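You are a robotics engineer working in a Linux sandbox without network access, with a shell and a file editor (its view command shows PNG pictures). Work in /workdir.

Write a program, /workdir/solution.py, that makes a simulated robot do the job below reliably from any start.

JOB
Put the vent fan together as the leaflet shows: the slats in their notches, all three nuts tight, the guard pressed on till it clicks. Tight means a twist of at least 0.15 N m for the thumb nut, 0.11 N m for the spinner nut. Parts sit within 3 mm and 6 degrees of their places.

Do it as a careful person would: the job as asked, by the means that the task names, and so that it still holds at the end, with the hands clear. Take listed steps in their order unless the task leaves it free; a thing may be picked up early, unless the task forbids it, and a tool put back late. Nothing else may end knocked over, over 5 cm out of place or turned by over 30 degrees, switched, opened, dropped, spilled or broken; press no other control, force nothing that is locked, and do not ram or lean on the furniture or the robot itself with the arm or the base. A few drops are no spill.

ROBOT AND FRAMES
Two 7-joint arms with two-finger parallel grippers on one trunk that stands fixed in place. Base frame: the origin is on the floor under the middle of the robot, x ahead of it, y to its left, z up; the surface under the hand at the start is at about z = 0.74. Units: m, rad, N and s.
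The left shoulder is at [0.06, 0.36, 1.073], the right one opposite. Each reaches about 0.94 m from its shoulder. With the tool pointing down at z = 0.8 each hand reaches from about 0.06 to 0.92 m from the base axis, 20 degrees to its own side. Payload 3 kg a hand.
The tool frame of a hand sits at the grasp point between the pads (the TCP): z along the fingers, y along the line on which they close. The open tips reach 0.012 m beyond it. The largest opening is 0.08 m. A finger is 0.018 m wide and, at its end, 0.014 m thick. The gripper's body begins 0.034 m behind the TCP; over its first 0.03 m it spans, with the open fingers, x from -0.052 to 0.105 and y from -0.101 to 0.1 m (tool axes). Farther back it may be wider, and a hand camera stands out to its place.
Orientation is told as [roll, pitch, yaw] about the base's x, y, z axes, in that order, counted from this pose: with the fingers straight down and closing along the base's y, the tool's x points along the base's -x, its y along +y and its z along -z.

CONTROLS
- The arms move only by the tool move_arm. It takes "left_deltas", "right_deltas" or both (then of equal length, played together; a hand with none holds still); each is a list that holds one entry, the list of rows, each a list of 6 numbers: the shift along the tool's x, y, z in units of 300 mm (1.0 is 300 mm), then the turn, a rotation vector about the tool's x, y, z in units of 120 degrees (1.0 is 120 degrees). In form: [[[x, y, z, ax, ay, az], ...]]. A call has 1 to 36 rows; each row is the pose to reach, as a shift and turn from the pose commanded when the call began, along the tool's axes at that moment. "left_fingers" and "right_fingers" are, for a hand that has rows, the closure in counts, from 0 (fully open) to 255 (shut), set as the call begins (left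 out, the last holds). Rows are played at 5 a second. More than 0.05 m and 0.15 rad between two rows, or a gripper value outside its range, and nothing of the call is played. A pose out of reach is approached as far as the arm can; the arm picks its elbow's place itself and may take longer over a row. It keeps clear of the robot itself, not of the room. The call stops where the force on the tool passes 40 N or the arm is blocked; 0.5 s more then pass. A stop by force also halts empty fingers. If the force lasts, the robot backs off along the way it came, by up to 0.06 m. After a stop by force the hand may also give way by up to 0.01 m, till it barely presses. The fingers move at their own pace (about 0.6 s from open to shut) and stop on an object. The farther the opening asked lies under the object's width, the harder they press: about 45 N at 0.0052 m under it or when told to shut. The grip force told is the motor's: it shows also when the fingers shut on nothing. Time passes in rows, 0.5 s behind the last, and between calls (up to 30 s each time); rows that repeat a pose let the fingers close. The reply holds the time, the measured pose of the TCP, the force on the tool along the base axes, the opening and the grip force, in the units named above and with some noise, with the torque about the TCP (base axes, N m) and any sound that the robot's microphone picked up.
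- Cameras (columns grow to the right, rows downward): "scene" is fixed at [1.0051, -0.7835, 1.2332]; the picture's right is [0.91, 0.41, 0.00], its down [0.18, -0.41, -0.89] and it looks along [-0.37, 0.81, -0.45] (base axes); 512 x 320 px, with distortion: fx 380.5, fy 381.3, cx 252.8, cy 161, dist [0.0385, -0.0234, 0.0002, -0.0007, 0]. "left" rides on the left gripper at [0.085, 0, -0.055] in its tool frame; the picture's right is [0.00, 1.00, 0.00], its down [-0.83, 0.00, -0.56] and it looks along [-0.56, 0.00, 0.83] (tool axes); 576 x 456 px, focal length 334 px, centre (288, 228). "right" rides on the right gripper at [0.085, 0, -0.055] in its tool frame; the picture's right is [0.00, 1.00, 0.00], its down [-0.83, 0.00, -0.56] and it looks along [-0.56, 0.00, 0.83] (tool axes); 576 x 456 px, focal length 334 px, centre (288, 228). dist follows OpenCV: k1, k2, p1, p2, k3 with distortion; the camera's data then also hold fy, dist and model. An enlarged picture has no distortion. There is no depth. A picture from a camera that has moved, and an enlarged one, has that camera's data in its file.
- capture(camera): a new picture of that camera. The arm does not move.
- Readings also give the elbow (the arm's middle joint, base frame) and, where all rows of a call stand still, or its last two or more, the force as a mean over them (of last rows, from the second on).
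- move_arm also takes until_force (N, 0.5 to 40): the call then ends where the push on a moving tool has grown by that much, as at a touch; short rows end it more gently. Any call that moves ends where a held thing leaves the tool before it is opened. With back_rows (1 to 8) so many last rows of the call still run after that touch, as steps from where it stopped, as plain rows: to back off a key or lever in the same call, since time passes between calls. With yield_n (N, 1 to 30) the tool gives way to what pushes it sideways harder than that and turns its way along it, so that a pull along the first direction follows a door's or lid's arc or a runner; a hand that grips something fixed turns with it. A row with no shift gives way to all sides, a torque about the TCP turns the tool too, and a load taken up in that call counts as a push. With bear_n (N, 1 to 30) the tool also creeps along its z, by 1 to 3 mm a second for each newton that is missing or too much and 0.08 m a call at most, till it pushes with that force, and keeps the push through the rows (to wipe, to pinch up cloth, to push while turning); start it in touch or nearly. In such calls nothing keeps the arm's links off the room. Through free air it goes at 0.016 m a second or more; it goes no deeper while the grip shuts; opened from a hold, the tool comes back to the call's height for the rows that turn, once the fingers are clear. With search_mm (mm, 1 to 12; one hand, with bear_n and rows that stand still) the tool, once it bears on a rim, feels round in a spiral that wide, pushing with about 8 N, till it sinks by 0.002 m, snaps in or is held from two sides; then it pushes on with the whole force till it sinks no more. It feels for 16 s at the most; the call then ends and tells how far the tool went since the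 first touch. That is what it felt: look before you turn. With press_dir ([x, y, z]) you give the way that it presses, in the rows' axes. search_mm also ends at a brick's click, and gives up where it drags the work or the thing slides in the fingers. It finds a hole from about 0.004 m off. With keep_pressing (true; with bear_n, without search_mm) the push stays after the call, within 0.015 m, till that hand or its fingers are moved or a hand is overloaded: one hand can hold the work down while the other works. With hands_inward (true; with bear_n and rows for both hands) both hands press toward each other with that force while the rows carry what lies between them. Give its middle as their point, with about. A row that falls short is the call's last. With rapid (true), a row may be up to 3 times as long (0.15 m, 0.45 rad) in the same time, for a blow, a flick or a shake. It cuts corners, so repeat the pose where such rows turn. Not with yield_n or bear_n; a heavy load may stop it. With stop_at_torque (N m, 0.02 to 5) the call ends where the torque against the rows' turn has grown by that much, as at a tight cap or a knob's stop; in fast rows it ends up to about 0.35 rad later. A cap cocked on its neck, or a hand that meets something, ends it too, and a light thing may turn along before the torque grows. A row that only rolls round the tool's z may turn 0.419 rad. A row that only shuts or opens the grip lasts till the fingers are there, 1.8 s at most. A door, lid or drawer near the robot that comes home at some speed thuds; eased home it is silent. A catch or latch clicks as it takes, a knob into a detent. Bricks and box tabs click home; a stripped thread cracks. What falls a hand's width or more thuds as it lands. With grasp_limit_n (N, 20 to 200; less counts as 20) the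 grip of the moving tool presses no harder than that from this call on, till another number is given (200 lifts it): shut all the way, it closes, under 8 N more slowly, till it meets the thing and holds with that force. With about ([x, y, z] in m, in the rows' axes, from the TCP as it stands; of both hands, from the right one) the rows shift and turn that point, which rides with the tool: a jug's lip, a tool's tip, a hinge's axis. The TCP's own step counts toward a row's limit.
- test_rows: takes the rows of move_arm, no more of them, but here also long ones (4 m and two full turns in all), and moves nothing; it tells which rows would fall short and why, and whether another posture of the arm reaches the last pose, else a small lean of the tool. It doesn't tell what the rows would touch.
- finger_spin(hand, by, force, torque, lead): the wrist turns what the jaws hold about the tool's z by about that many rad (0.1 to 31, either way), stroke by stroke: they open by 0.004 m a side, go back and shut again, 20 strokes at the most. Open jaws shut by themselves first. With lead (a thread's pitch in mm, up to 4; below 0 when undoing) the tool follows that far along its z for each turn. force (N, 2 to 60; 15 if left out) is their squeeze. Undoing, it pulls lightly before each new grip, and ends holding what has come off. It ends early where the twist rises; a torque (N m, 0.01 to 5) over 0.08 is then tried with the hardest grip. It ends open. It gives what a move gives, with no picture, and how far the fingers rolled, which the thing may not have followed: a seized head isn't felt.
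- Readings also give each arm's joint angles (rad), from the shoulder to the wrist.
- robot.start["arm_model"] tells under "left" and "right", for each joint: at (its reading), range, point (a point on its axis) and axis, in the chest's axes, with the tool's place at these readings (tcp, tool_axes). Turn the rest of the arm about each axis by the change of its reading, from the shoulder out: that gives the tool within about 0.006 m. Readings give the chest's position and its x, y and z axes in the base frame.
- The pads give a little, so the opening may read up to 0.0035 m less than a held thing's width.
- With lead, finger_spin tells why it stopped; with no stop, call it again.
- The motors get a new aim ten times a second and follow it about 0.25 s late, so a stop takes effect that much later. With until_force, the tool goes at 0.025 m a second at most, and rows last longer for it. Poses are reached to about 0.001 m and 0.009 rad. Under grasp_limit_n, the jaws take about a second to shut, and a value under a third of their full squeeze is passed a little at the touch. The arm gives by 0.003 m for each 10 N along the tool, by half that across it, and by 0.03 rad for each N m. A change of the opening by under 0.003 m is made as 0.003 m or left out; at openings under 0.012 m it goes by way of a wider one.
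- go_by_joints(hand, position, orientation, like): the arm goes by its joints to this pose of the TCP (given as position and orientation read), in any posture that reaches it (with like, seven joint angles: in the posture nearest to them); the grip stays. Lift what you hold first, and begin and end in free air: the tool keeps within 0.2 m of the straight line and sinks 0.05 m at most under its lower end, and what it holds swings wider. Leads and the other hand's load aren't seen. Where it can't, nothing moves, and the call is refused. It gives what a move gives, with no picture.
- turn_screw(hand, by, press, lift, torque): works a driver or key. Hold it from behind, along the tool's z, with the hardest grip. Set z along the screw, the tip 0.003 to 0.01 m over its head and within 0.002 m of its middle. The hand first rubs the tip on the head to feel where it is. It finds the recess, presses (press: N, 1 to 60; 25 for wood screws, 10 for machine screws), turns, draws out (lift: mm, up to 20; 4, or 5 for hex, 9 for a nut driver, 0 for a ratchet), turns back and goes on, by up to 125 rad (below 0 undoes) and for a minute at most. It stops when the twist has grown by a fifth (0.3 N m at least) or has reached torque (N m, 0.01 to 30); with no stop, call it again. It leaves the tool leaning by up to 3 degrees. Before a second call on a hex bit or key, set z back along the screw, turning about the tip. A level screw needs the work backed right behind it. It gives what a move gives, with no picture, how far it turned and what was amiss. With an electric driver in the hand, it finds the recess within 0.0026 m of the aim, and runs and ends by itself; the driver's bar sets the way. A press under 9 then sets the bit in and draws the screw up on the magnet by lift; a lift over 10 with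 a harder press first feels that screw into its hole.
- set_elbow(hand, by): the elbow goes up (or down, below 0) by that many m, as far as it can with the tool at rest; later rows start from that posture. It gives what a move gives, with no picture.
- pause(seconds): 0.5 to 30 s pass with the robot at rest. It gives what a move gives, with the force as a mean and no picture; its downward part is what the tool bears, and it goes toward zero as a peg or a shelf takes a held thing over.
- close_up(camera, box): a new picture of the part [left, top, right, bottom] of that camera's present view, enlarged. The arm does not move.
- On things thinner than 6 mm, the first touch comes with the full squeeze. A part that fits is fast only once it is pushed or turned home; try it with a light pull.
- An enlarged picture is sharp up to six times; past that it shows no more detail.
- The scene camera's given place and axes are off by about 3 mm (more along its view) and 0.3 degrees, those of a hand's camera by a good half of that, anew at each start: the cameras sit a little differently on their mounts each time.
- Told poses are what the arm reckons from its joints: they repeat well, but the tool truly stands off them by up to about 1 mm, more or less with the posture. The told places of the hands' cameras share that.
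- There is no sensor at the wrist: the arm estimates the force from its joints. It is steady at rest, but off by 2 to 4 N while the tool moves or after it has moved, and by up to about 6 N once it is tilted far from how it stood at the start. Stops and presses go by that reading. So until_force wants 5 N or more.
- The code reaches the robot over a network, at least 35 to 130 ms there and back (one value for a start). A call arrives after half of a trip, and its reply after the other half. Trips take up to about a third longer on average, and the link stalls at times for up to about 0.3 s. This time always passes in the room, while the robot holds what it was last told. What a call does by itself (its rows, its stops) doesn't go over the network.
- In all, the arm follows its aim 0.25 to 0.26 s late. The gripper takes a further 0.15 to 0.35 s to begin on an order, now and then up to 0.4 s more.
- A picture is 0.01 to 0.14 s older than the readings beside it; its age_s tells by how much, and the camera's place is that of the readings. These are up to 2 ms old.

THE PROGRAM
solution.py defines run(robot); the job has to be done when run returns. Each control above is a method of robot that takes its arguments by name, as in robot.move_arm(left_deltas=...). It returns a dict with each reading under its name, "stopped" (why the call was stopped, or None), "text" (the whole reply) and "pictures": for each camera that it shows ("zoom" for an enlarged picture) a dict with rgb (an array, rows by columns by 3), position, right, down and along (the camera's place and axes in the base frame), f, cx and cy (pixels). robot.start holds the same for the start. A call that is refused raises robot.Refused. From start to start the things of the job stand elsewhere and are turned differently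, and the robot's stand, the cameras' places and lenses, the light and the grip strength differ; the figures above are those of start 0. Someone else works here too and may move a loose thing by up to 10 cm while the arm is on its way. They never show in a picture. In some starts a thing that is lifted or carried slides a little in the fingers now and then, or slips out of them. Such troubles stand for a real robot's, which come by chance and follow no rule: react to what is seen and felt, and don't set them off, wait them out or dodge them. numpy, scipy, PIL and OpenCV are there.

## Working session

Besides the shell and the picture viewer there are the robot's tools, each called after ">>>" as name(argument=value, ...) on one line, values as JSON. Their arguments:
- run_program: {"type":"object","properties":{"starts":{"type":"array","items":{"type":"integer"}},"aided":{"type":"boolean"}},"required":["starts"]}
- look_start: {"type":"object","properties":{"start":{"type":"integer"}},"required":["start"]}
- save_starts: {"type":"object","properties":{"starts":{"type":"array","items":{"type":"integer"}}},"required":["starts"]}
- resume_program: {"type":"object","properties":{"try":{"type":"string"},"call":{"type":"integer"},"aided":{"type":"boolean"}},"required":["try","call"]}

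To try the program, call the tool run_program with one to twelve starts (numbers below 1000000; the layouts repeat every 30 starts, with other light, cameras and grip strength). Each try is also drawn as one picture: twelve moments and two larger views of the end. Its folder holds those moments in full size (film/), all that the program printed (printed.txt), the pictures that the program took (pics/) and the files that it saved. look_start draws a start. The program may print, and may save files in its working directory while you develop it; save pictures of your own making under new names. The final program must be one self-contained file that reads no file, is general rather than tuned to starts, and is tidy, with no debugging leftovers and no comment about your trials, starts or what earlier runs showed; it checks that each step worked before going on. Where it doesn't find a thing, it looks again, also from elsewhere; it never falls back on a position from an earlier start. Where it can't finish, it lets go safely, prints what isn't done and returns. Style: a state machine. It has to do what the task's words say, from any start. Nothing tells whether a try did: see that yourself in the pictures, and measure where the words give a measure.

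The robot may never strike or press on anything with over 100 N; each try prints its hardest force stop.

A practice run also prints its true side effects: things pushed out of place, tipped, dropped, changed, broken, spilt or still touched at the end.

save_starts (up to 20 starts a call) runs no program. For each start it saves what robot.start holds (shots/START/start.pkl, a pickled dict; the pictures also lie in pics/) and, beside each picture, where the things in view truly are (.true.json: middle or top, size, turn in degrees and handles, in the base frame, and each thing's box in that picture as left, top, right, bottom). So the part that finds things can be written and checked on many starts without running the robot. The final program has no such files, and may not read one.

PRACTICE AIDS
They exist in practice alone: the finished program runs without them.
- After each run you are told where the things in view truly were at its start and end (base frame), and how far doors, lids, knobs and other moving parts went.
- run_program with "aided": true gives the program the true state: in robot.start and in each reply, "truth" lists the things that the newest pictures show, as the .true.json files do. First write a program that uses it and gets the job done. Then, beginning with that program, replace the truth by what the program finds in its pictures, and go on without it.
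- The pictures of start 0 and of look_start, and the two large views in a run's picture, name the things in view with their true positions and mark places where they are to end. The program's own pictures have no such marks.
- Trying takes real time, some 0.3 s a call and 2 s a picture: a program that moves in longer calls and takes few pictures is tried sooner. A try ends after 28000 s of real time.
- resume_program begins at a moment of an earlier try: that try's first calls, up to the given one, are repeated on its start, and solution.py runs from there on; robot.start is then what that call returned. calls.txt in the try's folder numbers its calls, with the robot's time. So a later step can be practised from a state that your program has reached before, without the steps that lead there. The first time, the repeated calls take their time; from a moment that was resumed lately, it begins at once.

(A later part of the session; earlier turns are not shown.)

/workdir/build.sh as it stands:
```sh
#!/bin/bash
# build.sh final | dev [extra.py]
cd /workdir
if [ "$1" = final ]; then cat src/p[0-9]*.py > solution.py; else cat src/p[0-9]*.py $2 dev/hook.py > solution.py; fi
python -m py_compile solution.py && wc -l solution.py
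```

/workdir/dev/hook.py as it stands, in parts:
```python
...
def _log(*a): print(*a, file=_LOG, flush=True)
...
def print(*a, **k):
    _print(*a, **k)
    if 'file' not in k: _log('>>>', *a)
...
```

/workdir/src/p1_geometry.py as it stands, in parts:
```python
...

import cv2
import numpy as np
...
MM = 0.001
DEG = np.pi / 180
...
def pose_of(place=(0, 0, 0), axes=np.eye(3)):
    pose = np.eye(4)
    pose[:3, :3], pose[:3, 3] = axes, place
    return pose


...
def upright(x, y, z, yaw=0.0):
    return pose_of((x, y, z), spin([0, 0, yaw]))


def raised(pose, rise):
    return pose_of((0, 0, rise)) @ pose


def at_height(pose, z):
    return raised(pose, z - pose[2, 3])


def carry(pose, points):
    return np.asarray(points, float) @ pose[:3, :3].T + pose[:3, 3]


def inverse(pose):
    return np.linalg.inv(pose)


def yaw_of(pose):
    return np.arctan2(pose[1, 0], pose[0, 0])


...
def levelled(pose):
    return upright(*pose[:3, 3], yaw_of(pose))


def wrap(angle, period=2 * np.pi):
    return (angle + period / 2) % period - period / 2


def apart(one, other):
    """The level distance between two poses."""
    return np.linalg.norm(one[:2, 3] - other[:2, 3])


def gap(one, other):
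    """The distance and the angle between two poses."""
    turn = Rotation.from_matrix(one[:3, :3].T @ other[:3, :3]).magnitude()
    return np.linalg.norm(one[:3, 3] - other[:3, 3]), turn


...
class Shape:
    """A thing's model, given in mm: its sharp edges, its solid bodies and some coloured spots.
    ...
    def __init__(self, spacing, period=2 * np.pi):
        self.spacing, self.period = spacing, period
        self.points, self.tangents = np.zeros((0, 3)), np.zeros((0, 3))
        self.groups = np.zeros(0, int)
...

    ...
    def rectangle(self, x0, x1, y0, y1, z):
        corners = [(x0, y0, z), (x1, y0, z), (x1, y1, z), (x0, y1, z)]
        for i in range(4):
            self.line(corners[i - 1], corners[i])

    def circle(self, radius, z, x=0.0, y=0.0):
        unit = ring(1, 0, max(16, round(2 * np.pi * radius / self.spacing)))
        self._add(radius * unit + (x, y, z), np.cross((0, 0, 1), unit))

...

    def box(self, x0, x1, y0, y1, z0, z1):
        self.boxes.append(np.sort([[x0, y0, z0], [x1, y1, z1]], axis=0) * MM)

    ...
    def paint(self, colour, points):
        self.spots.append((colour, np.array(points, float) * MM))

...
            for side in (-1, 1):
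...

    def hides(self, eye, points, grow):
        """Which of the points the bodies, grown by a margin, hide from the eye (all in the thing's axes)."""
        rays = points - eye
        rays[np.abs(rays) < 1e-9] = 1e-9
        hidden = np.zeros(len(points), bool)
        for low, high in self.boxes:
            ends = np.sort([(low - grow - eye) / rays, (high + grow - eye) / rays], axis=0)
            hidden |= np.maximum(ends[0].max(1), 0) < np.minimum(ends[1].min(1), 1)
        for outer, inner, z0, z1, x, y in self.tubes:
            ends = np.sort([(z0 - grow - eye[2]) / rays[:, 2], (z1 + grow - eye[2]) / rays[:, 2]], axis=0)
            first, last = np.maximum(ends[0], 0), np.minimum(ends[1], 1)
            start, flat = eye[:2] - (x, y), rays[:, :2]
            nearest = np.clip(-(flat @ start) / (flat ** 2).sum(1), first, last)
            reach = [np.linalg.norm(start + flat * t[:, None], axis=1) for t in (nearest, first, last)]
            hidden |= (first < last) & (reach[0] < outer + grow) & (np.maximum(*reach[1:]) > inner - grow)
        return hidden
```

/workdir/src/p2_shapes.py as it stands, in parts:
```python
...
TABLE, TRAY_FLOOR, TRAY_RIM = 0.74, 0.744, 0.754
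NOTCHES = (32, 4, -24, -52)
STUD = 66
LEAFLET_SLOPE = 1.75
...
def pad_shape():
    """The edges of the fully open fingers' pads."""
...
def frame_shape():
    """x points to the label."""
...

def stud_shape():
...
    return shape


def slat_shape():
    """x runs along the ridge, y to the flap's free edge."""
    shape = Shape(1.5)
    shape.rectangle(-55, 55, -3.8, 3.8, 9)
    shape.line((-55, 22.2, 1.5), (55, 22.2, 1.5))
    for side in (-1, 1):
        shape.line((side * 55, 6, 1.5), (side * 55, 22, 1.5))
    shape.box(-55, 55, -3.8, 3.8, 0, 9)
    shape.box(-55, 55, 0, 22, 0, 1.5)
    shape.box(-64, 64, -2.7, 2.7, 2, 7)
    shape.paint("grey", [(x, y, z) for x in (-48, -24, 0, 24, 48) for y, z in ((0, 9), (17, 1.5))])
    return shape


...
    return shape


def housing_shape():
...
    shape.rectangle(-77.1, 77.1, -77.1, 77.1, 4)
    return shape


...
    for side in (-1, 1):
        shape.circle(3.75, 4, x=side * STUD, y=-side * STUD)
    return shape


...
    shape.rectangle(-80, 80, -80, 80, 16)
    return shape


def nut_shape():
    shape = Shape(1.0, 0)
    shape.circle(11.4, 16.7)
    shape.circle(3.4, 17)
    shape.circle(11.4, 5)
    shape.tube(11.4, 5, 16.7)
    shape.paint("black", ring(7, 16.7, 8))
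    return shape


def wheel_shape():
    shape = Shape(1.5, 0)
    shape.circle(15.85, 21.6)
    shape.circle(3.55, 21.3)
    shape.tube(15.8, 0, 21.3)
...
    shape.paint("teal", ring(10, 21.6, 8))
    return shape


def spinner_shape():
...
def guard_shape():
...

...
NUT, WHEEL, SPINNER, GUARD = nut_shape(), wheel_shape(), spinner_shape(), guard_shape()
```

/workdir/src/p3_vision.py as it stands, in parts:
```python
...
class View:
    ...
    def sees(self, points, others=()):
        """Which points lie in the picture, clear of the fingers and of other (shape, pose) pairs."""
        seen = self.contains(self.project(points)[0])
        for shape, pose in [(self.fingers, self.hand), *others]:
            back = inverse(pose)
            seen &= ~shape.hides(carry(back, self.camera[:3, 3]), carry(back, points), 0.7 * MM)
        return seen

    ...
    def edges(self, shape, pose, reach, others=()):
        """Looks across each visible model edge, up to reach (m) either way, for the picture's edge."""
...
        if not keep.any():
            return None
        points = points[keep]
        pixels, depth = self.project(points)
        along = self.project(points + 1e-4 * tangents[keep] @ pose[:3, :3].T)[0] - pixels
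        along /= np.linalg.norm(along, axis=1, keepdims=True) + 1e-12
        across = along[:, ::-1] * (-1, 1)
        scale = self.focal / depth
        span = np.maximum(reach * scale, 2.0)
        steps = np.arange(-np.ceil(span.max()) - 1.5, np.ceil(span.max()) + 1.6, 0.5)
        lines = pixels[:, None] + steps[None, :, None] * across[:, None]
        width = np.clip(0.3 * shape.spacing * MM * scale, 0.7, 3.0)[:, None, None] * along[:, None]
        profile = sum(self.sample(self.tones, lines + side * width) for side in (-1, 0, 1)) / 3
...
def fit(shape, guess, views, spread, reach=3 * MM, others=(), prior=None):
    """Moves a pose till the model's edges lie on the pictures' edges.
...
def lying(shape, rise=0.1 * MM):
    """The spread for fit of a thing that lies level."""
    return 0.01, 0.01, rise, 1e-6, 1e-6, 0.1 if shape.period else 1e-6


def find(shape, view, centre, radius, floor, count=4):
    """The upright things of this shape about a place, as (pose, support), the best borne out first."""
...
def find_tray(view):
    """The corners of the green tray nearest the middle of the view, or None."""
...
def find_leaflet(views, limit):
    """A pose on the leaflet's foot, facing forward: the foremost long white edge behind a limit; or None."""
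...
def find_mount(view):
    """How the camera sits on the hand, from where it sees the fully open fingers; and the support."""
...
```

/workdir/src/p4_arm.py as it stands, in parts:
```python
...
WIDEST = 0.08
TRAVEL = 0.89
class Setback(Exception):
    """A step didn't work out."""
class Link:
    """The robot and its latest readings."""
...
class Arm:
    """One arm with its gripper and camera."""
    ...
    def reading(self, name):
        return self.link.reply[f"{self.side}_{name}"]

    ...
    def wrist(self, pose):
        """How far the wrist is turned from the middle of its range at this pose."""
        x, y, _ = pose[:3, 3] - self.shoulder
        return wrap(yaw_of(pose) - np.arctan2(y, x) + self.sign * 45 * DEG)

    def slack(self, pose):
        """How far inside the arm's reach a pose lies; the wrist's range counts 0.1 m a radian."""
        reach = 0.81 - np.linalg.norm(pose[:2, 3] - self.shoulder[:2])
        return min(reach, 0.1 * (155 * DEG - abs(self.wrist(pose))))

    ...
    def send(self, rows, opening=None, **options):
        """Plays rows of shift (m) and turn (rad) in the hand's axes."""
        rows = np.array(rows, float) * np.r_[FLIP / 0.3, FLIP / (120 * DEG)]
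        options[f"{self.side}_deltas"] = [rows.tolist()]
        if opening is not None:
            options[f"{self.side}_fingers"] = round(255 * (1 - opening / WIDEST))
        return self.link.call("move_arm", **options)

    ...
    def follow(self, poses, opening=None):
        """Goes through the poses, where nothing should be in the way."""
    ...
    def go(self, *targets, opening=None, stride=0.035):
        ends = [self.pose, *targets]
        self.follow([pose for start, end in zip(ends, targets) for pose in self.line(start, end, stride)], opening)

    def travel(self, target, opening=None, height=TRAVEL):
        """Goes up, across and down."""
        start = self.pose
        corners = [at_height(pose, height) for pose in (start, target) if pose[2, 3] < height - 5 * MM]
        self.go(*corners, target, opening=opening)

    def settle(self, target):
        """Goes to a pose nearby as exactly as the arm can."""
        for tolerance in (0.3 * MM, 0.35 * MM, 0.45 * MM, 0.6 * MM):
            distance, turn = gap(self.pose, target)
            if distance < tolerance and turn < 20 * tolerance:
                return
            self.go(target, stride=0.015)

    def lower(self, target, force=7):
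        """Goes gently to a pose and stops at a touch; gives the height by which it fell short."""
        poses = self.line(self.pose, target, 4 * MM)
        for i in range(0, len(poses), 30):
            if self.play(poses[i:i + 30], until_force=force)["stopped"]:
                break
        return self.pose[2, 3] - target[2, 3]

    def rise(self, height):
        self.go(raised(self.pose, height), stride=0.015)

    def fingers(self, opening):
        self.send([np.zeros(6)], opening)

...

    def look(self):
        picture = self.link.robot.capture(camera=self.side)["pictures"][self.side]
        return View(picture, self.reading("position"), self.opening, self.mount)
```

View /workdir/pics/m.png

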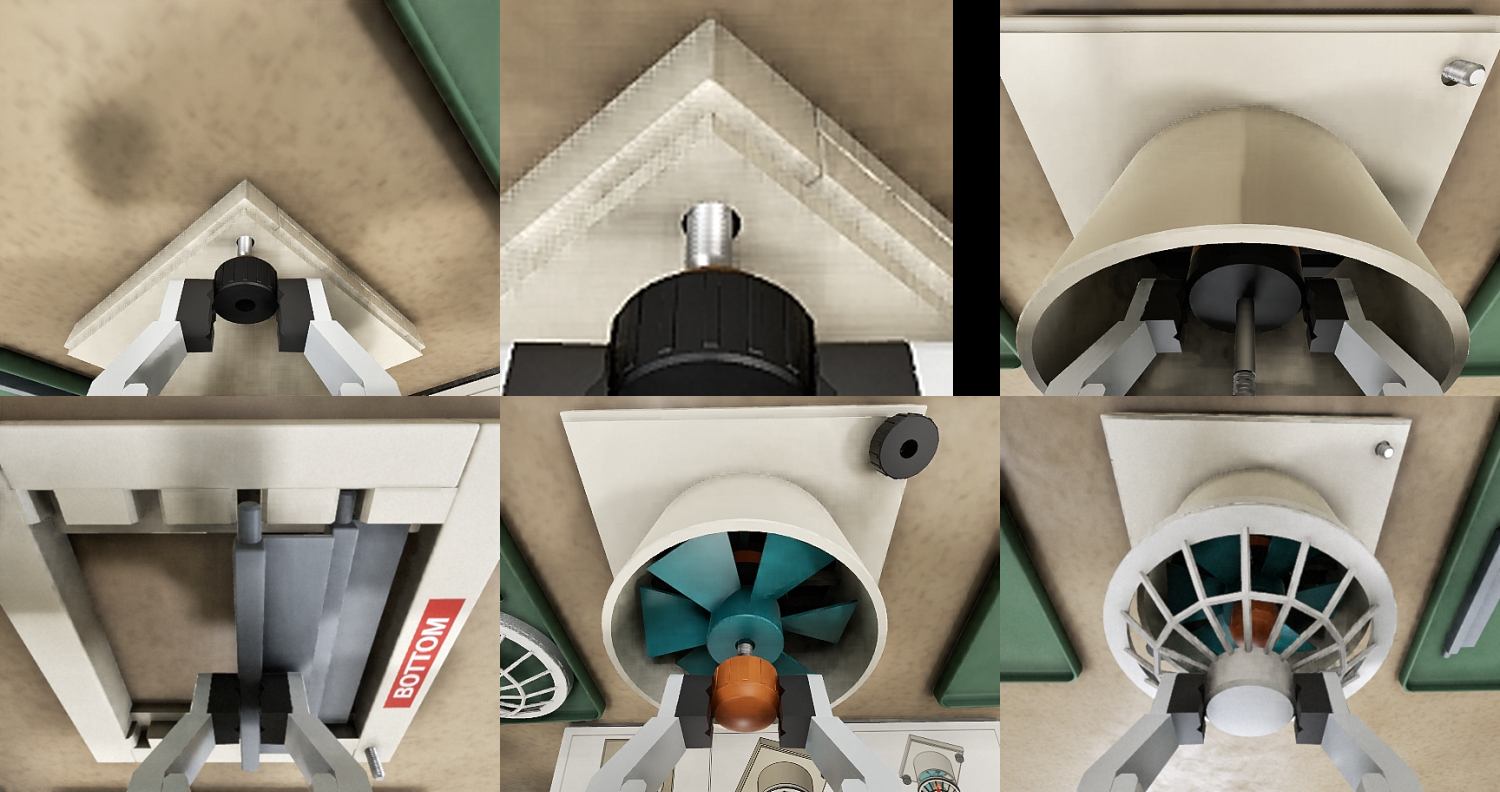

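```bash
cd /workdir; python - <<'E'
p='src/p1_geometry.py'; s=open(p).read()
s=s.replace("self.boxes, self.tubes, self.spots = [], [], []","self.posts, self.boxes, self.tubes, self.spots = [], [], [], []")
s=s.replace('''    def box(self''','''    def post(self, radius, z0, z1):
        """An upright cylinder about the origin, seen by its two flanks."""
        self.posts.append((radius * MM, np.arange(z0, z1, self.spacing) * MM))

    def box(self''')
s=s.replace('''    def hides(self''','''    def outline(self, eye):
        """Points on the edges as the eye sees them, and the edges' directions there."""
        points, tangents = [self.points], [self.tangents]
        aside = np.cross((0, 0, 1), eye) / np.linalg.norm(eye[:2])
        for radius, heights in self.posts:
            for side in (-1, 1):
                points.append(side * radius * aside + np.outer(heights, (0, 0, 1)))
                tangents.append(np.tile((0, 0, 1), (len(heights), 1)))
        return np.vstack(points), np.vstack(tangents)

    def hides(self''')
open(p,'w').write(s)
p='src/p3_vision.py'; s=open(p).read()
s=s.replace('''        points = carry(pose, shape.points)
        keep = self.sees(points, others)
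        keep &= ~shape.hides(carry(inverse(pose), self.camera[:3, 3]), shape.points, -0.15 * MM)
''','''        eye = carry(inverse(pose), self.camera[:3, 3])
        outline, tangents = shape.outline(eye)
        points = carry(pose, outline)
        keep = self.sees(points, others) & ~shape.hides(eye, outline, -0.15 * MM)
''').replace("1e-4 * shape.tangents[keep]","1e-4 * tangents[keep]")
open(p,'w').write(s)
p='src/p2_shapes.py'; s=open(p).read()
a=s.index('def stud_shape'); b=s.index('def slat_shape')
s=s[:a]+'''def stud_shape():
    """A stud above the housing's plate."""
    shape = Shape(0.4, 0)
    shape.post(2.45, 2.5, 9)
    return shape


'''+s[b:]
a=s.index('def housing_shape'); b=s.index('def nut_shape')
s=s[:a]+'''def tube_shape(lift=0, period=0):
    """The housing's round parts, with the motor and its shaft."""
    shape = Shape(2.0, period)
    for radius, z in ((55.5, 66), (52, 66), (19.1, 40.5), (2, 72)):
        shape.circle(radius, lift + z)
    shape.box(-77, 77, -77, 77, lift, lift + 4)
    shape.tube(55.5, lift, lift + 66, inner=52)
    shape.tube(21, lift, lift + 39)
    shape.tube(3, lift, lift + 71)
    shape.paint("white", [(x * a, y * b, lift + 4) for x, y in ((70, 40), (40, 70)) for a in (-1, 1) for b in (-1, 1)])
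    return shape


def housing_shape():
    """Without its holes, which alone tell its corners apart."""
    shape = tube_shape(0, np.pi / 2)
    shape.rectangle(-77.1, 77.1, -77.1, 77.1, 4)
    return shape


def holes_shape():
    shape = Shape(1.0, np.pi)
    for side in (-1, 1):
        shape.circle(3.75, 4, x=side * STUD, y=-side * STUD)
    return shape


def case_shape():
    """The frame with the housing on it."""
    shape = tube_shape(16, np.pi / 2)
    shape.rectangle(-80, 80, -80, 80, 16)
    return shape


'''+s[b:]
s=s.replace('''    shape.tube(15.8, 0, 21.3)
''','''    shape.tube(15.8, 0, 21.3)
    shape.tube(48, 0, 14)
''')
s=s[:s.index('PADS, FRAME, STUD_TOP')]+'''PADS, FRAME, BARE_STUD, SLAT = pad_shape(), frame_shape(), stud_shape(), slat_shape()
TUBE, HOUSING, HOLES, CASE = tube_shape(), housing_shape(), holes_shape(), case_shape()
NUT, WHEEL, SPINNER, GUARD = nut_shape(), wheel_shape(), spinner_shape(), guard_shape()
'''
open(p,'w').write(s)
p='src/p4_arm.py'; s=open(p).read()
s=s.replace('''    def look(self):''','''    def roll(self, angle, sink=0.0, **options):
        """Turns the hand about its own axis, anticlockwise from above."""
        count = int(abs(angle) / 0.39) + 1
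        shares = np.minimum(np.arange(1, count + 2) / count, 1)
        return self.send(np.outer(shares, (0, 0, -sink, 0, 0, angle)), **options)

    def look(self):''')
open(p,'w').write(s)
E
sed -i 's/^import cv2$/from collections import Counter\nfrom dataclasses import dataclass\n\nimport cv2/' src/p1_geometry.py
cat > src/p5_bench.py <<'E'


# ---------------------------------------------------------------- handling the parts

@dataclass(frozen=True)
class Part:
    """A kind of part and how it is handled; lengths in mm."""
    name: str
    shape: Shape
    side: str       # the arm that handles it
    height: float
    hold: float     # the grasp point's height over its underside
    width: float    # the opening when it is held
    gape: float     # the opening with which the fingers come down


SLAT_PART = Part("slat", SLAT, "left", 9, 16.5, 6.7, 20)
HOUSING_PART = Part("housing", HOUSING, "right", 72, 41, 41.6, 50)
NUT_PART = Part("thumb nut", NUT, "right", 17, 20, 21.6, 36)
WHEEL_PART = Part("fan wheel", WHEEL, "left", 22, 27, 30.8, 42)
SPINNER_PART = Part("spinner nut", SPINNER, "right", 18, 17.5, 21.9, 36)
GUARD_PART = Part("guard", GUARD, "left", 42, 44, 30.5, 45)

HAND_OUTLINE = MM * np.array([(x, y, 34) for x in (-26, 26) for y in range(-100, 101, 25)]
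                             + [(x, y, 48) for x in (-105, -70, 50) for y in (-25, 25)]
                             + [(0, y, -12) for y in (-35, 35)])
FREE = (3 * MM, 3 * MM, 3 * MM, 0.1, 0.1, 0.1)


@dataclass
class Load:
    """A part in a hand."""
    part: Part
    pose: np.ndarray    # in the hand's axes
    support: float
    origin: np.ndarray  # the hand's pose where it took the part


class Bench:
    """What is known of the table, and the skills that the job's steps share."""

    def __init__(self, robot):
        self.link = Link(robot)
        self.arms = {side: Arm(self.link, side) for side in ("left", "right")}
        self.left, self.right = self.arms.values()
        self.trays, self.leaflet = {}, None
        self.work = None    # where the frame lies
        self.spot = None    # where it should lie
        self.housed = False
        self.load = None
        self.misses = Counter()

    def park(self, arm):
        rest = upright(self.leaflet[0, 3] + 0.03, arm.sign * 0.42, 1.03)
        if gap(arm.pose, rest)[0] > 20 * MM:
            arm.travel(rest)

    def use(self, side):
        """Gives an arm, with the other out of its way."""
        self.park(self.right if side == "left" else self.left)
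        return self.arms[side]

    def room(self, arm, hand, beside_tube=False):
        """The least that the hand has to spare: to the leaflet, to its arm's limits and to the housing's tube."""
        points = carry(hand, HAND_OUTLINE)
        ahead = carry(inverse(self.leaflet), points)
        spare = [arm.slack(hand), (ahead[:, 0] + ahead[:, 2] / LEAFLET_SLOPE).min()]
        if beside_tube:
            local = carry(inverse(self.work), points)
            spare.append(np.maximum(np.linalg.norm(local[:, :2], axis=1) - 56 * MM, local[:, 2] - 96 * MM).min())
        return min(*spare, 20 * MM)

    def overlook(self, arm, centre, height):
        """A picture of the table about a place."""
        arm.travel(upright(centre[0] - 0.05, np.clip(centre[1], -0.42, 0.42), height))
        return arm.look()

    def locate(self, arm):
        """Measures the frame anew, looking farther round if it has moved; gives the picture."""
        shape = CASE if self.housed else FRAME
        for ahead, aside, height in ((0, 0, 0.98), (0, 0, 1.05), (0.05, 0.08, 1.05), (0.05, -0.08, 1.05)):
            centre = self.work[:2, 3] + (ahead, aside)
            view = self.overlook(arm, centre, height)
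            pose, support = fit(shape, self.work, [view], lying(shape, 1 * MM))
            if support < 0.8:
                pose, support = max(find(shape, view, centre, 0.16, TABLE), key=lambda pair: pair[1], default=(None, 0))
            if support > 0.7:
                pose, _ = fit(shape, pose, [view], lying(shape, 1 * MM))
                self.work = upright(*pose[:3, 3], yaw_of(self.work) + wrap(yaw_of(pose) - yaw_of(self.work), shape.period))
                if np.linalg.norm(centre - pose[:2, 3]) < 0.04 and height < 1:
                    return view
                return self.overlook(arm, pose[:2, 3], 0.98)
        raise Setback("the frame is not in sight")

    def on_work(self, pose):
        return np.abs(carry(inverse(self.work), pose[:3, 3])[:2]).max() < 82 * MM

    def seek(self, arm, part):
        """The pose of a loose part: on its tray, or else round about."""
        tray, work = self.trays[part.side].mean(0), self.work[:2, 3]
        for centre in (tray, (tray + work) / 2, work + (0.08, 0), tray + (0.1, 0), tray + (0, arm.sign * 0.1)):
            view = self.overlook(arm, centre, 1.03)
            found = [pose for pose, support in find(part.shape, view, centre, 0.24, TRAY_FLOOR, 12)
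                     if support > 0.75 and not self.on_work(pose) and carry(inverse(self.leaflet), pose[:3, 3])[0] > 0]
            if found:
                pose = min(found, key=lambda pose: apart(pose, self.work))
                if part is HOUSING_PART:
                    turns = [pose @ upright(0, 0, 0, turn) for turn in (0, np.pi / 2)]
                    pose = max(turns, key=lambda turn: fit(HOLES, turn, [view], [0.3 * MM] * 3 + [1e-6] * 3, 1 * MM)[1])
                return pose
        raise Setback(f"no {part.name} is in sight")

    def choose_grip(self, arm, part, pose, goals):
        """The hand's pose in the part's axes that leaves most room, where it is taken and at one of its goals."""
        liked = (0 if part.side == "left" else np.pi / 2) + 1.1 * self.misses[part.name]
        step = np.pi if part is SLAT_PART else np.pi / 2 if part is HOUSING_PART else np.pi / 12
        grips = [upright(0, 0, part.hold * MM, yaw) for yaw in np.arange(0, 2 * np.pi, step)]

        def merit(grip):
            there = max((self.room(arm, goal @ grip) for goal in goals), default=1)
            return min(self.room(arm, pose @ grip, self.housed), there) + MM * np.cos(yaw_of(pose @ grip) - liked)

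        return max(grips, key=merit)

    def fetch(self, part, goals=()):
        """Finds a part and grips it where it lies."""
        arm, shape = self.use(part.side), part.shape
        pose = self.seek(arm, part)
        grip = self.choose_grip(arm, part, pose, goals)
        hover = (part.height - part.hold + 22) * MM
        arm.travel(raised(pose @ grip, hover + 0.1), part.gape * MM)
        far = arm.look()
        pose, support = fit(shape, pose, [far], lying(shape), 4 * MM)
        if support > 0.7:
            arm.go(raised(pose @ grip, hover))
            near = arm.look()
            support = fit(shape, pose, [near], lying(shape, 0.7 * MM))[1]
        if support < 0.6:
            raise Setback(f"the {part.name} has moved")
        pose, _ = fit(shape, pose, [far, near], lying(shape, 0.7 * MM))
        arm.settle(raised(pose @ grip, hover))
        self.misses[part.name] += 1
        if arm.lower(pose @ grip) > 3 * MM:
            raise Setback(f"the fingers met something at the {part.name}")
        arm.fingers(0)
        held = inverse(arm.pose) @ pose
        held[1, 3] = 0
        self.load = Load(part, held, 0, arm.pose)
        if abs(arm.opening / MM - part.width) > 2:
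            raise Setback(f"the fingers missed the {part.name}")
        pose, self.load.support = fit(shape, arm.pose @ held, [arm.look()], lying(shape, 0.02 * MM))
        if self.load.support < 0.5:
            raise Setback(f"the {part.name} sits badly in the fingers")
        self.load.pose = inverse(arm.pose) @ pose
        self.misses[part.name] = 0
        return arm

    def hand_for(self, pose):
        """The hand's pose that gives the held part this pose."""
        return pose @ inverse(self.load.pose)

    def turned_for(self, pose, yaw):
        """The pose of a round held part at this place when the hand has this yaw."""
        return upright(*pose[:3, 3], yaw + yaw_of(self.load.pose))

    def bring(self, arm, pose, underside):
        """Carries the held part to a pose, its underside no lower on the way than given."""
        arm.travel(self.hand_for(pose), height=underside - self.load.pose[2, 3])
        return self.inspect(arm)

    def inspect(self, arm):
        """Checks how the held part sits in the fingers; gives the picture."""
        load = self.load
        if abs(arm.opening / MM - load.part.width) > 2:
            raise Setback(f"the {load.part.name} has slipped")
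        view, expected = arm.look(), arm.pose @ load.pose
        pose, support = fit(load.part.shape, expected, [view], lying(load.part.shape, 0.02 * MM), 1.5 * MM)
        distance, turn = gap(pose, expected)
        if support < load.support - 0.2 or distance > 0.5 * MM or turn > 0.7 * DEG:
            fit(load.part.shape, expected, [view], FREE, 4 * MM)
            raise Setback(f"the {load.part.name} has slid in the fingers")
        return view

    def carried(self, view):
        return self.load.part.shape, view.hand @ self.load.pose

    def aim(self, shape, guess, views, others=(), rise=1 * MM):
        """Measures where the held part is to go, in pictures in which it hides some of that."""
        others = [*others, *(self.carried(view) for view in views)]
        pose, support = fit(shape, guess, views, lying(shape, rise), others=others)
        if support < 0.55 or apart(pose, guess) > 5 * MM:
            raise Setback("the work isn't where it was")
        return pose

    def set_down(self, arm, pose, hover):
        """Lowers the held part to a pose till it touches; gives how far above it the part stopped."""
        arm.settle(self.hand_for(raised(pose, hover)))
        return arm.lower(self.hand_for(raised(pose, -1.5 * MM))) - 1.5 * MM

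    def release(self, arm, gape):
        arm.rise(1 * MM)
        arm.fingers(gape * MM)
        self.load = None

    def recover(self):
        """Puts a held part back where it was taken, lets go, and lifts the hands."""
        if self.load:
            arm, origin = self.arms[self.load.part.side], self.load.origin
            if arm.opening > 3 * MM and apart(arm.pose, origin) > 5 * MM:
                arm.travel(raised(origin, 15 * MM), height=max(arm.pose[2, 3] + 15 * MM, origin[2, 3] + 50 * MM))
            if arm.opening > 3 * MM:
                arm.lower(raised(origin, -1 * MM))
            self.release(arm, self.load.part.gape)
        for arm in self.arms.values():
            if arm.pose[2, 3] < TRAVEL - 5 * MM:
                if arm.reading("gripper_force") > 5:
                    arm.fingers(arm.opening + 9 * MM)
                arm.go(at_height(arm.pose, TRAVEL), stride=0.02)
E
cat > src/p6_job.py <<'E'


# ---------------------------------------------------------------- the job

FRAME_YAW = -45 * DEG
STROKE = 60 * DEG
PITCH = 1 * MM


class Job(Bench):
    """The leaflet's steps as states. Each looks, acts, and names the state that follows."""

    def __init__(self, robot):
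        super().__init__(robot)
        self.tight_nuts = 0

    def survey(self):
        """Calibrates the cameras; finds trays, leaflet and frame, and a spot to work on."""
        tries = self.misses["survey"]
        self.misses["survey"] += 1
        for arm in self.arms.values():
            x, y, z = arm.pose[:3, 3]
            arm.go(upright(x, np.clip(y, -0.42, 0.42), max(z, 1.04)), opening=WIDEST)
        for arm in self.arms.values():
            arm.go(upright(0.46 + 0.05 * (0, -1, 1)[tries % 3], arm.sign * (0.22 + 0.03 * (tries % 2)), 1.05))
        views = []
        for side, arm in self.arms.items():
            mount, support = find_mount(arm.look())
            if support < 0.85:
                raise Setback(f"the {side} fingers aren't seen clearly")
            arm.mount = mount
            views.append(arm.look())
            self.trays[side] = find_tray(views[-1])
            if self.trays[side] is None:
                raise Setback(f"the {side} tray is not in sight")
        leaflet = find_leaflet(views, min(tray[:, 0].min() for tray in self.trays.values()))
        low, high = self.trays["right"][:, 1].max(), self.trays["left"][:, 1].min()
        frames = [pair for view in views for pair in find(FRAME, view, (0.65, (low + high) / 2), 0.24, TABLE)]
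        if leaflet is None or not frames:
            raise Setback("the leaflet or the frame is not in sight")
        self.leaflet, self.work = leaflet, max(frames, key=lambda pair: pair[1])[0]
        x, y, _ = carry(leaflet, (0.133, (low + high) / 2, 0))
        self.spot = upright(x, y, TABLE, FRAME_YAW)
        return "slats"

    def on_spot(self):
        return apart(self.work, self.spot) < 10 * MM and abs(wrap(yaw_of(self.work) - yaw_of(self.spot))) < 6 * DEG

    def slide(self, arm, grips, width, gape):
        """Slides the work to its spot and turns it there, by the grip that leaves most room."""
        start, turn = self.work, wrap(yaw_of(self.spot) - yaw_of(self.work))
        shift = np.r_[self.spot[:2, 3] - start[:2, 3], 0]
        way = [pose_of(shift * share) @ start for share in np.linspace(0, 1, int(np.linalg.norm(shift) / 0.012) + 2)]
        options = []
        for angle in (turn, turn - np.sign(turn) * 2 * np.pi, turn / 2, turn / 4):
            turning = [way[-1] @ upright(0, 0, 0, a) for a in np.linspace(0, angle, int(abs(angle) / 0.1) + 2)]
            for grip in grips:
                hands = [pose @ grip for pose in way + turning]
                merit = min(self.room(arm, hand) for hand in hands) - 4 * MM * abs(wrap(turn - angle)) - MM * abs(angle)
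                options.append((merit + 0.3 * MM * np.cos(arm.wrist(hands[len(hands) // 2])), grip, hands))
        _, grip, hands = max(options, key=lambda option: option[0])
        arm.travel(raised(hands[0], 0.06), gape * MM)
        view = arm.look()
        shape = CASE if self.housed else FRAME
        pose, support = fit(shape, start, [view], lying(shape, 1 * MM))
        if support < 0.6 or apart(pose, start) > 4 * MM:
            raise Setback("the work isn't where it was")
        arm.settle(raised(pose @ grip, 0.055))
        if arm.lower(pose @ grip) > 3 * MM:
            raise Setback("the fingers met something at the work")
        arm.fingers(0)
        if abs(arm.opening / MM - width) > 3.5:
            raise Setback("the fingers missed the work")
        try:
            arm.follow([at_height(hand, arm.pose[2, 3]) for hand in hands])
        finally:
            self.work = at_height(levelled(arm.pose @ inverse(grip)), start[2, 3])
        arm.fingers(gape * MM)

    def slide_frame(self):
        bars = ((69.3, 0, np.pi / 2), (-10, 68, 0), (-10, -68, 0))
        grips = [upright(x * MM, y * MM, 21 * MM, yaw + half) for x, y, yaw in bars for half in (0, np.pi)]
        self.slide(self.use("left"), grips, 22, 34)

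    def slide_case(self):
        grips = [upright(0, 0, (16 + HOUSING_PART.hold) * MM, yaw) for yaw in np.arange(0, 2 * np.pi, np.pi / 12)]
        self.slide(self.use("right"), grips, HOUSING_PART.width, HOUSING_PART.gape)

    def seat(self, notch):
        return self.work @ upright(notch * MM, 0, 6 * MM, -np.pi / 2)

    def sits(self, view, notch):
        """Whether a slat lies in this notch."""
        pose, support = fit(SLAT, self.seat(notch), [view], FREE, 2 * MM, [(FRAME, self.work)])
        distance, turn = gap(pose, self.seat(notch))
        return support > 0.65 and distance < 2.5 * MM and turn < 5 * DEG

    def slats(self):
        """Lays the next slat, from the label's side on."""
        view = self.locate(self.use("left"))
        if not self.on_spot():
            self.slide_frame()
            return "slats"
        empty = [notch for notch in NOTCHES if not self.sits(view, notch)]
        if not empty:
            return "housing"
        arm = self.fetch(SLAT_PART, [self.seat(empty[0])])
        view = self.bring(arm, raised(self.seat(empty[0]), 18 * MM), TABLE + 55 * MM)
        self.work = self.aim(FRAME, self.work, [view])
        if self.set_down(arm, self.seat(empty[0]), 14 * MM) > 7.5 * MM:
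            raise Setback("the slat didn't go into its notches")
        self.release(arm, 13)
        return "slats"

    def housing(self):
        """Sets the housing over the studs."""
        self.locate(self.use("right"))
        if not self.on_spot():
            return "slats"
        goals = [self.work @ upright(0, 0, 16 * MM, half) for half in (0, np.pi)]
        arm = self.fetch(HOUSING_PART, goals)
        goal = max(goals, key=lambda goal: self.room(arm, self.hand_for(goal)) + MM * np.cos(arm.wrist(self.hand_for(goal))))
        self.bring(arm, raised(goal, 20 * MM), TABLE + 40 * MM)
        if abs(self.set_down(arm, goal, 17 * MM)) > 3 * MM:
            raise Setback("the housing didn't go over the studs")
        self.release(arm, HOUSING_PART.gape)
        self.housed = True
        return "place_nut"

    def stud(self, sign=-1):
        """The pose, on the housing's plate, of the stud on the right (or left)."""
        studs = [self.work @ upright(side * STUD * MM, -side * STUD * MM, 20 * MM) for side in (-1, 1)]
        return max(studs, key=lambda stud: sign * stud[1, 3])

    def facing(self):
        """The yaw at which a hand on the right-hand stud faces the tube."""
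        x, y = self.work[:2, 3] - self.stud()[:2, 3]
        return np.arctan2(y, x)

    def place_nut(self):
        """Turns a bare stud to the right-hand side and starts a thumb nut on it."""
        self.locate(self.use("right"))
        if not self.on_spot():
            self.slide_case()
            return "place_nut"
        arm = self.fetch(NUT_PART)
        views = [self.bring(arm, self.turned_for(raised(self.stud(), 28 * MM), self.facing() + side * STROKE / 2),
                            TABLE + 48 * MM) for side in (-1, 1)]
        stud = self.aim(BARE_STUD, self.stud(), views, rise=1e-6)
        goal = self.turned_for(raised(stud, 6 * MM), self.facing() + STROKE / 2)
        if abs(self.set_down(arm, goal, 8 * MM)) > 2 * MM:
            raise Setback("the thumb nut didn't go onto its stud")
        arm.rise(0.7 * MM)
        arm.roll(-STROKE, PITCH * STROKE / (2 * np.pi))
        self.load = None
        arm.fingers(31 * MM)
        return "screw_nut"

    def block(self):
        """Sets the left fingers either side of the frame's left corner, so that the frame cannot turn."""
        hand = upright(*self.work[:2, 3], self.work[2, 3] + 19 * MM, self.facing() + np.pi) @ pose_of((-112 * MM, 0, 0))
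        self.left.travel(raised(hand, 40 * MM) @ pose_of((-20 * MM, 0, 0)), 27 * MM)
        self.left.settle(raised(hand, 22 * MM))
        if self.left.lower(hand) > 3 * MM:
            raise Setback("the left fingers met something at the frame's corner")

    def screw_nut(self):
        arm = self.right
        self.block()
        for stroke in range(40):
            arm.roll(STROKE)
            arm.fingers(0)
            arm.roll(-STROKE, PITCH * STROKE / (2 * np.pi) * (stroke < 30))
            arm.fingers(31 * MM)
            if stroke % 6 == 0 or stroke > 33:
                arm.look()
        self.left.rise(0.05)
        self.tight_nuts += 1
        self.spot = self.spot @ upright(0, 0, 0, np.pi)
        return "place_nut" if self.tight_nuts < 2 else "wheel"

    def centre_over_tube(self, arm, yaw):
        """Brings the held part over the shaft; gives the housing's pose."""
        tube = raised(self.work, 16 * MM)
        views = [self.bring(arm, self.turned_for(raised(tube, rise * MM), yaw), TABLE + 100 * MM) for rise in (120, 84)]
        return self.turned_for(self.aim(TUBE, tube, views), yaw)

    def wheel(self):
        self.locate(self.use("left"))
        arm = self.fetch(WHEEL_PART)
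        tube = self.centre_over_tube(arm, 0)
        if abs(self.set_down(arm, raised(tube, 40 * MM), 36 * MM)) > 2.5 * MM:
            raise Setback("the fan wheel didn't go onto the shaft")
        self.release(arm, 38)
        return "spinner"

    def spinner(self):
        self.locate(self.use("right"))
        arm = self.fetch(SPINNER_PART)
        tube = self.centre_over_tube(arm, 170 * DEG)
        if abs(self.set_down(arm, raised(tube, 68 * MM), 8 * MM)) > 2 * MM:
            raise Setback("the spinner nut didn't go onto the shaft")
        arm.rise(0.7 * MM)
        self.load = None
        for stroke in range(12):
            arm.roll(-np.pi, PITCH / 2)
            arm.fingers(31 * MM)
            arm.look()
            arm.roll(np.pi)
            arm.fingers(0)
        arm.fingers(31 * MM)
        return "guard"

    def guard(self):
        self.locate(self.use("left"))
        arm = self.fetch(GUARD_PART)
        tube = self.centre_over_tube(arm, 0)
        self.set_down(arm, raised(tube, 58 * MM), 14 * MM)
        reply = arm.send(np.zeros((15, 6)), bear_n=25)
        arm.rise(8 * MM)
        self.release(arm, GUARD_PART.gape)
        self.locate(arm)
        return "finish"

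    def finish(self):
        for arm in self.arms.values():
            self.park(arm)


def run(robot):
    job, state, setbacks = Job(robot), "survey", Counter()
    while state:
        try:
            state = getattr(job, state)()
        except Setback as setback:
            print(f"{state}: {setback}")
            setbacks[state] += 1
            job.recover()
            if setbacks[state] > 4:
                print(f"Not done: {state} and what follows.")
                return
    print("Done.")
E
cat >> dev/hook.py <<'E'
if 'Job' in globals():
    def _wrap(name):
        f = getattr(Job, name)
        def g(self, *a, **k):
            _log('==', name); return f(self, *a, **k)
        setattr(Job, name, g)
    for _n, _f in list(vars(Job).items()):
        if callable(_f) and _f.__code__.co_argcount == 1 and _n not in ('on_spot', 'facing'): _wrap(_n)
E
./build.sh dev; python -m pyflakes solution.py 2>/dev/null | head
```

```text
1185 solution.py
```

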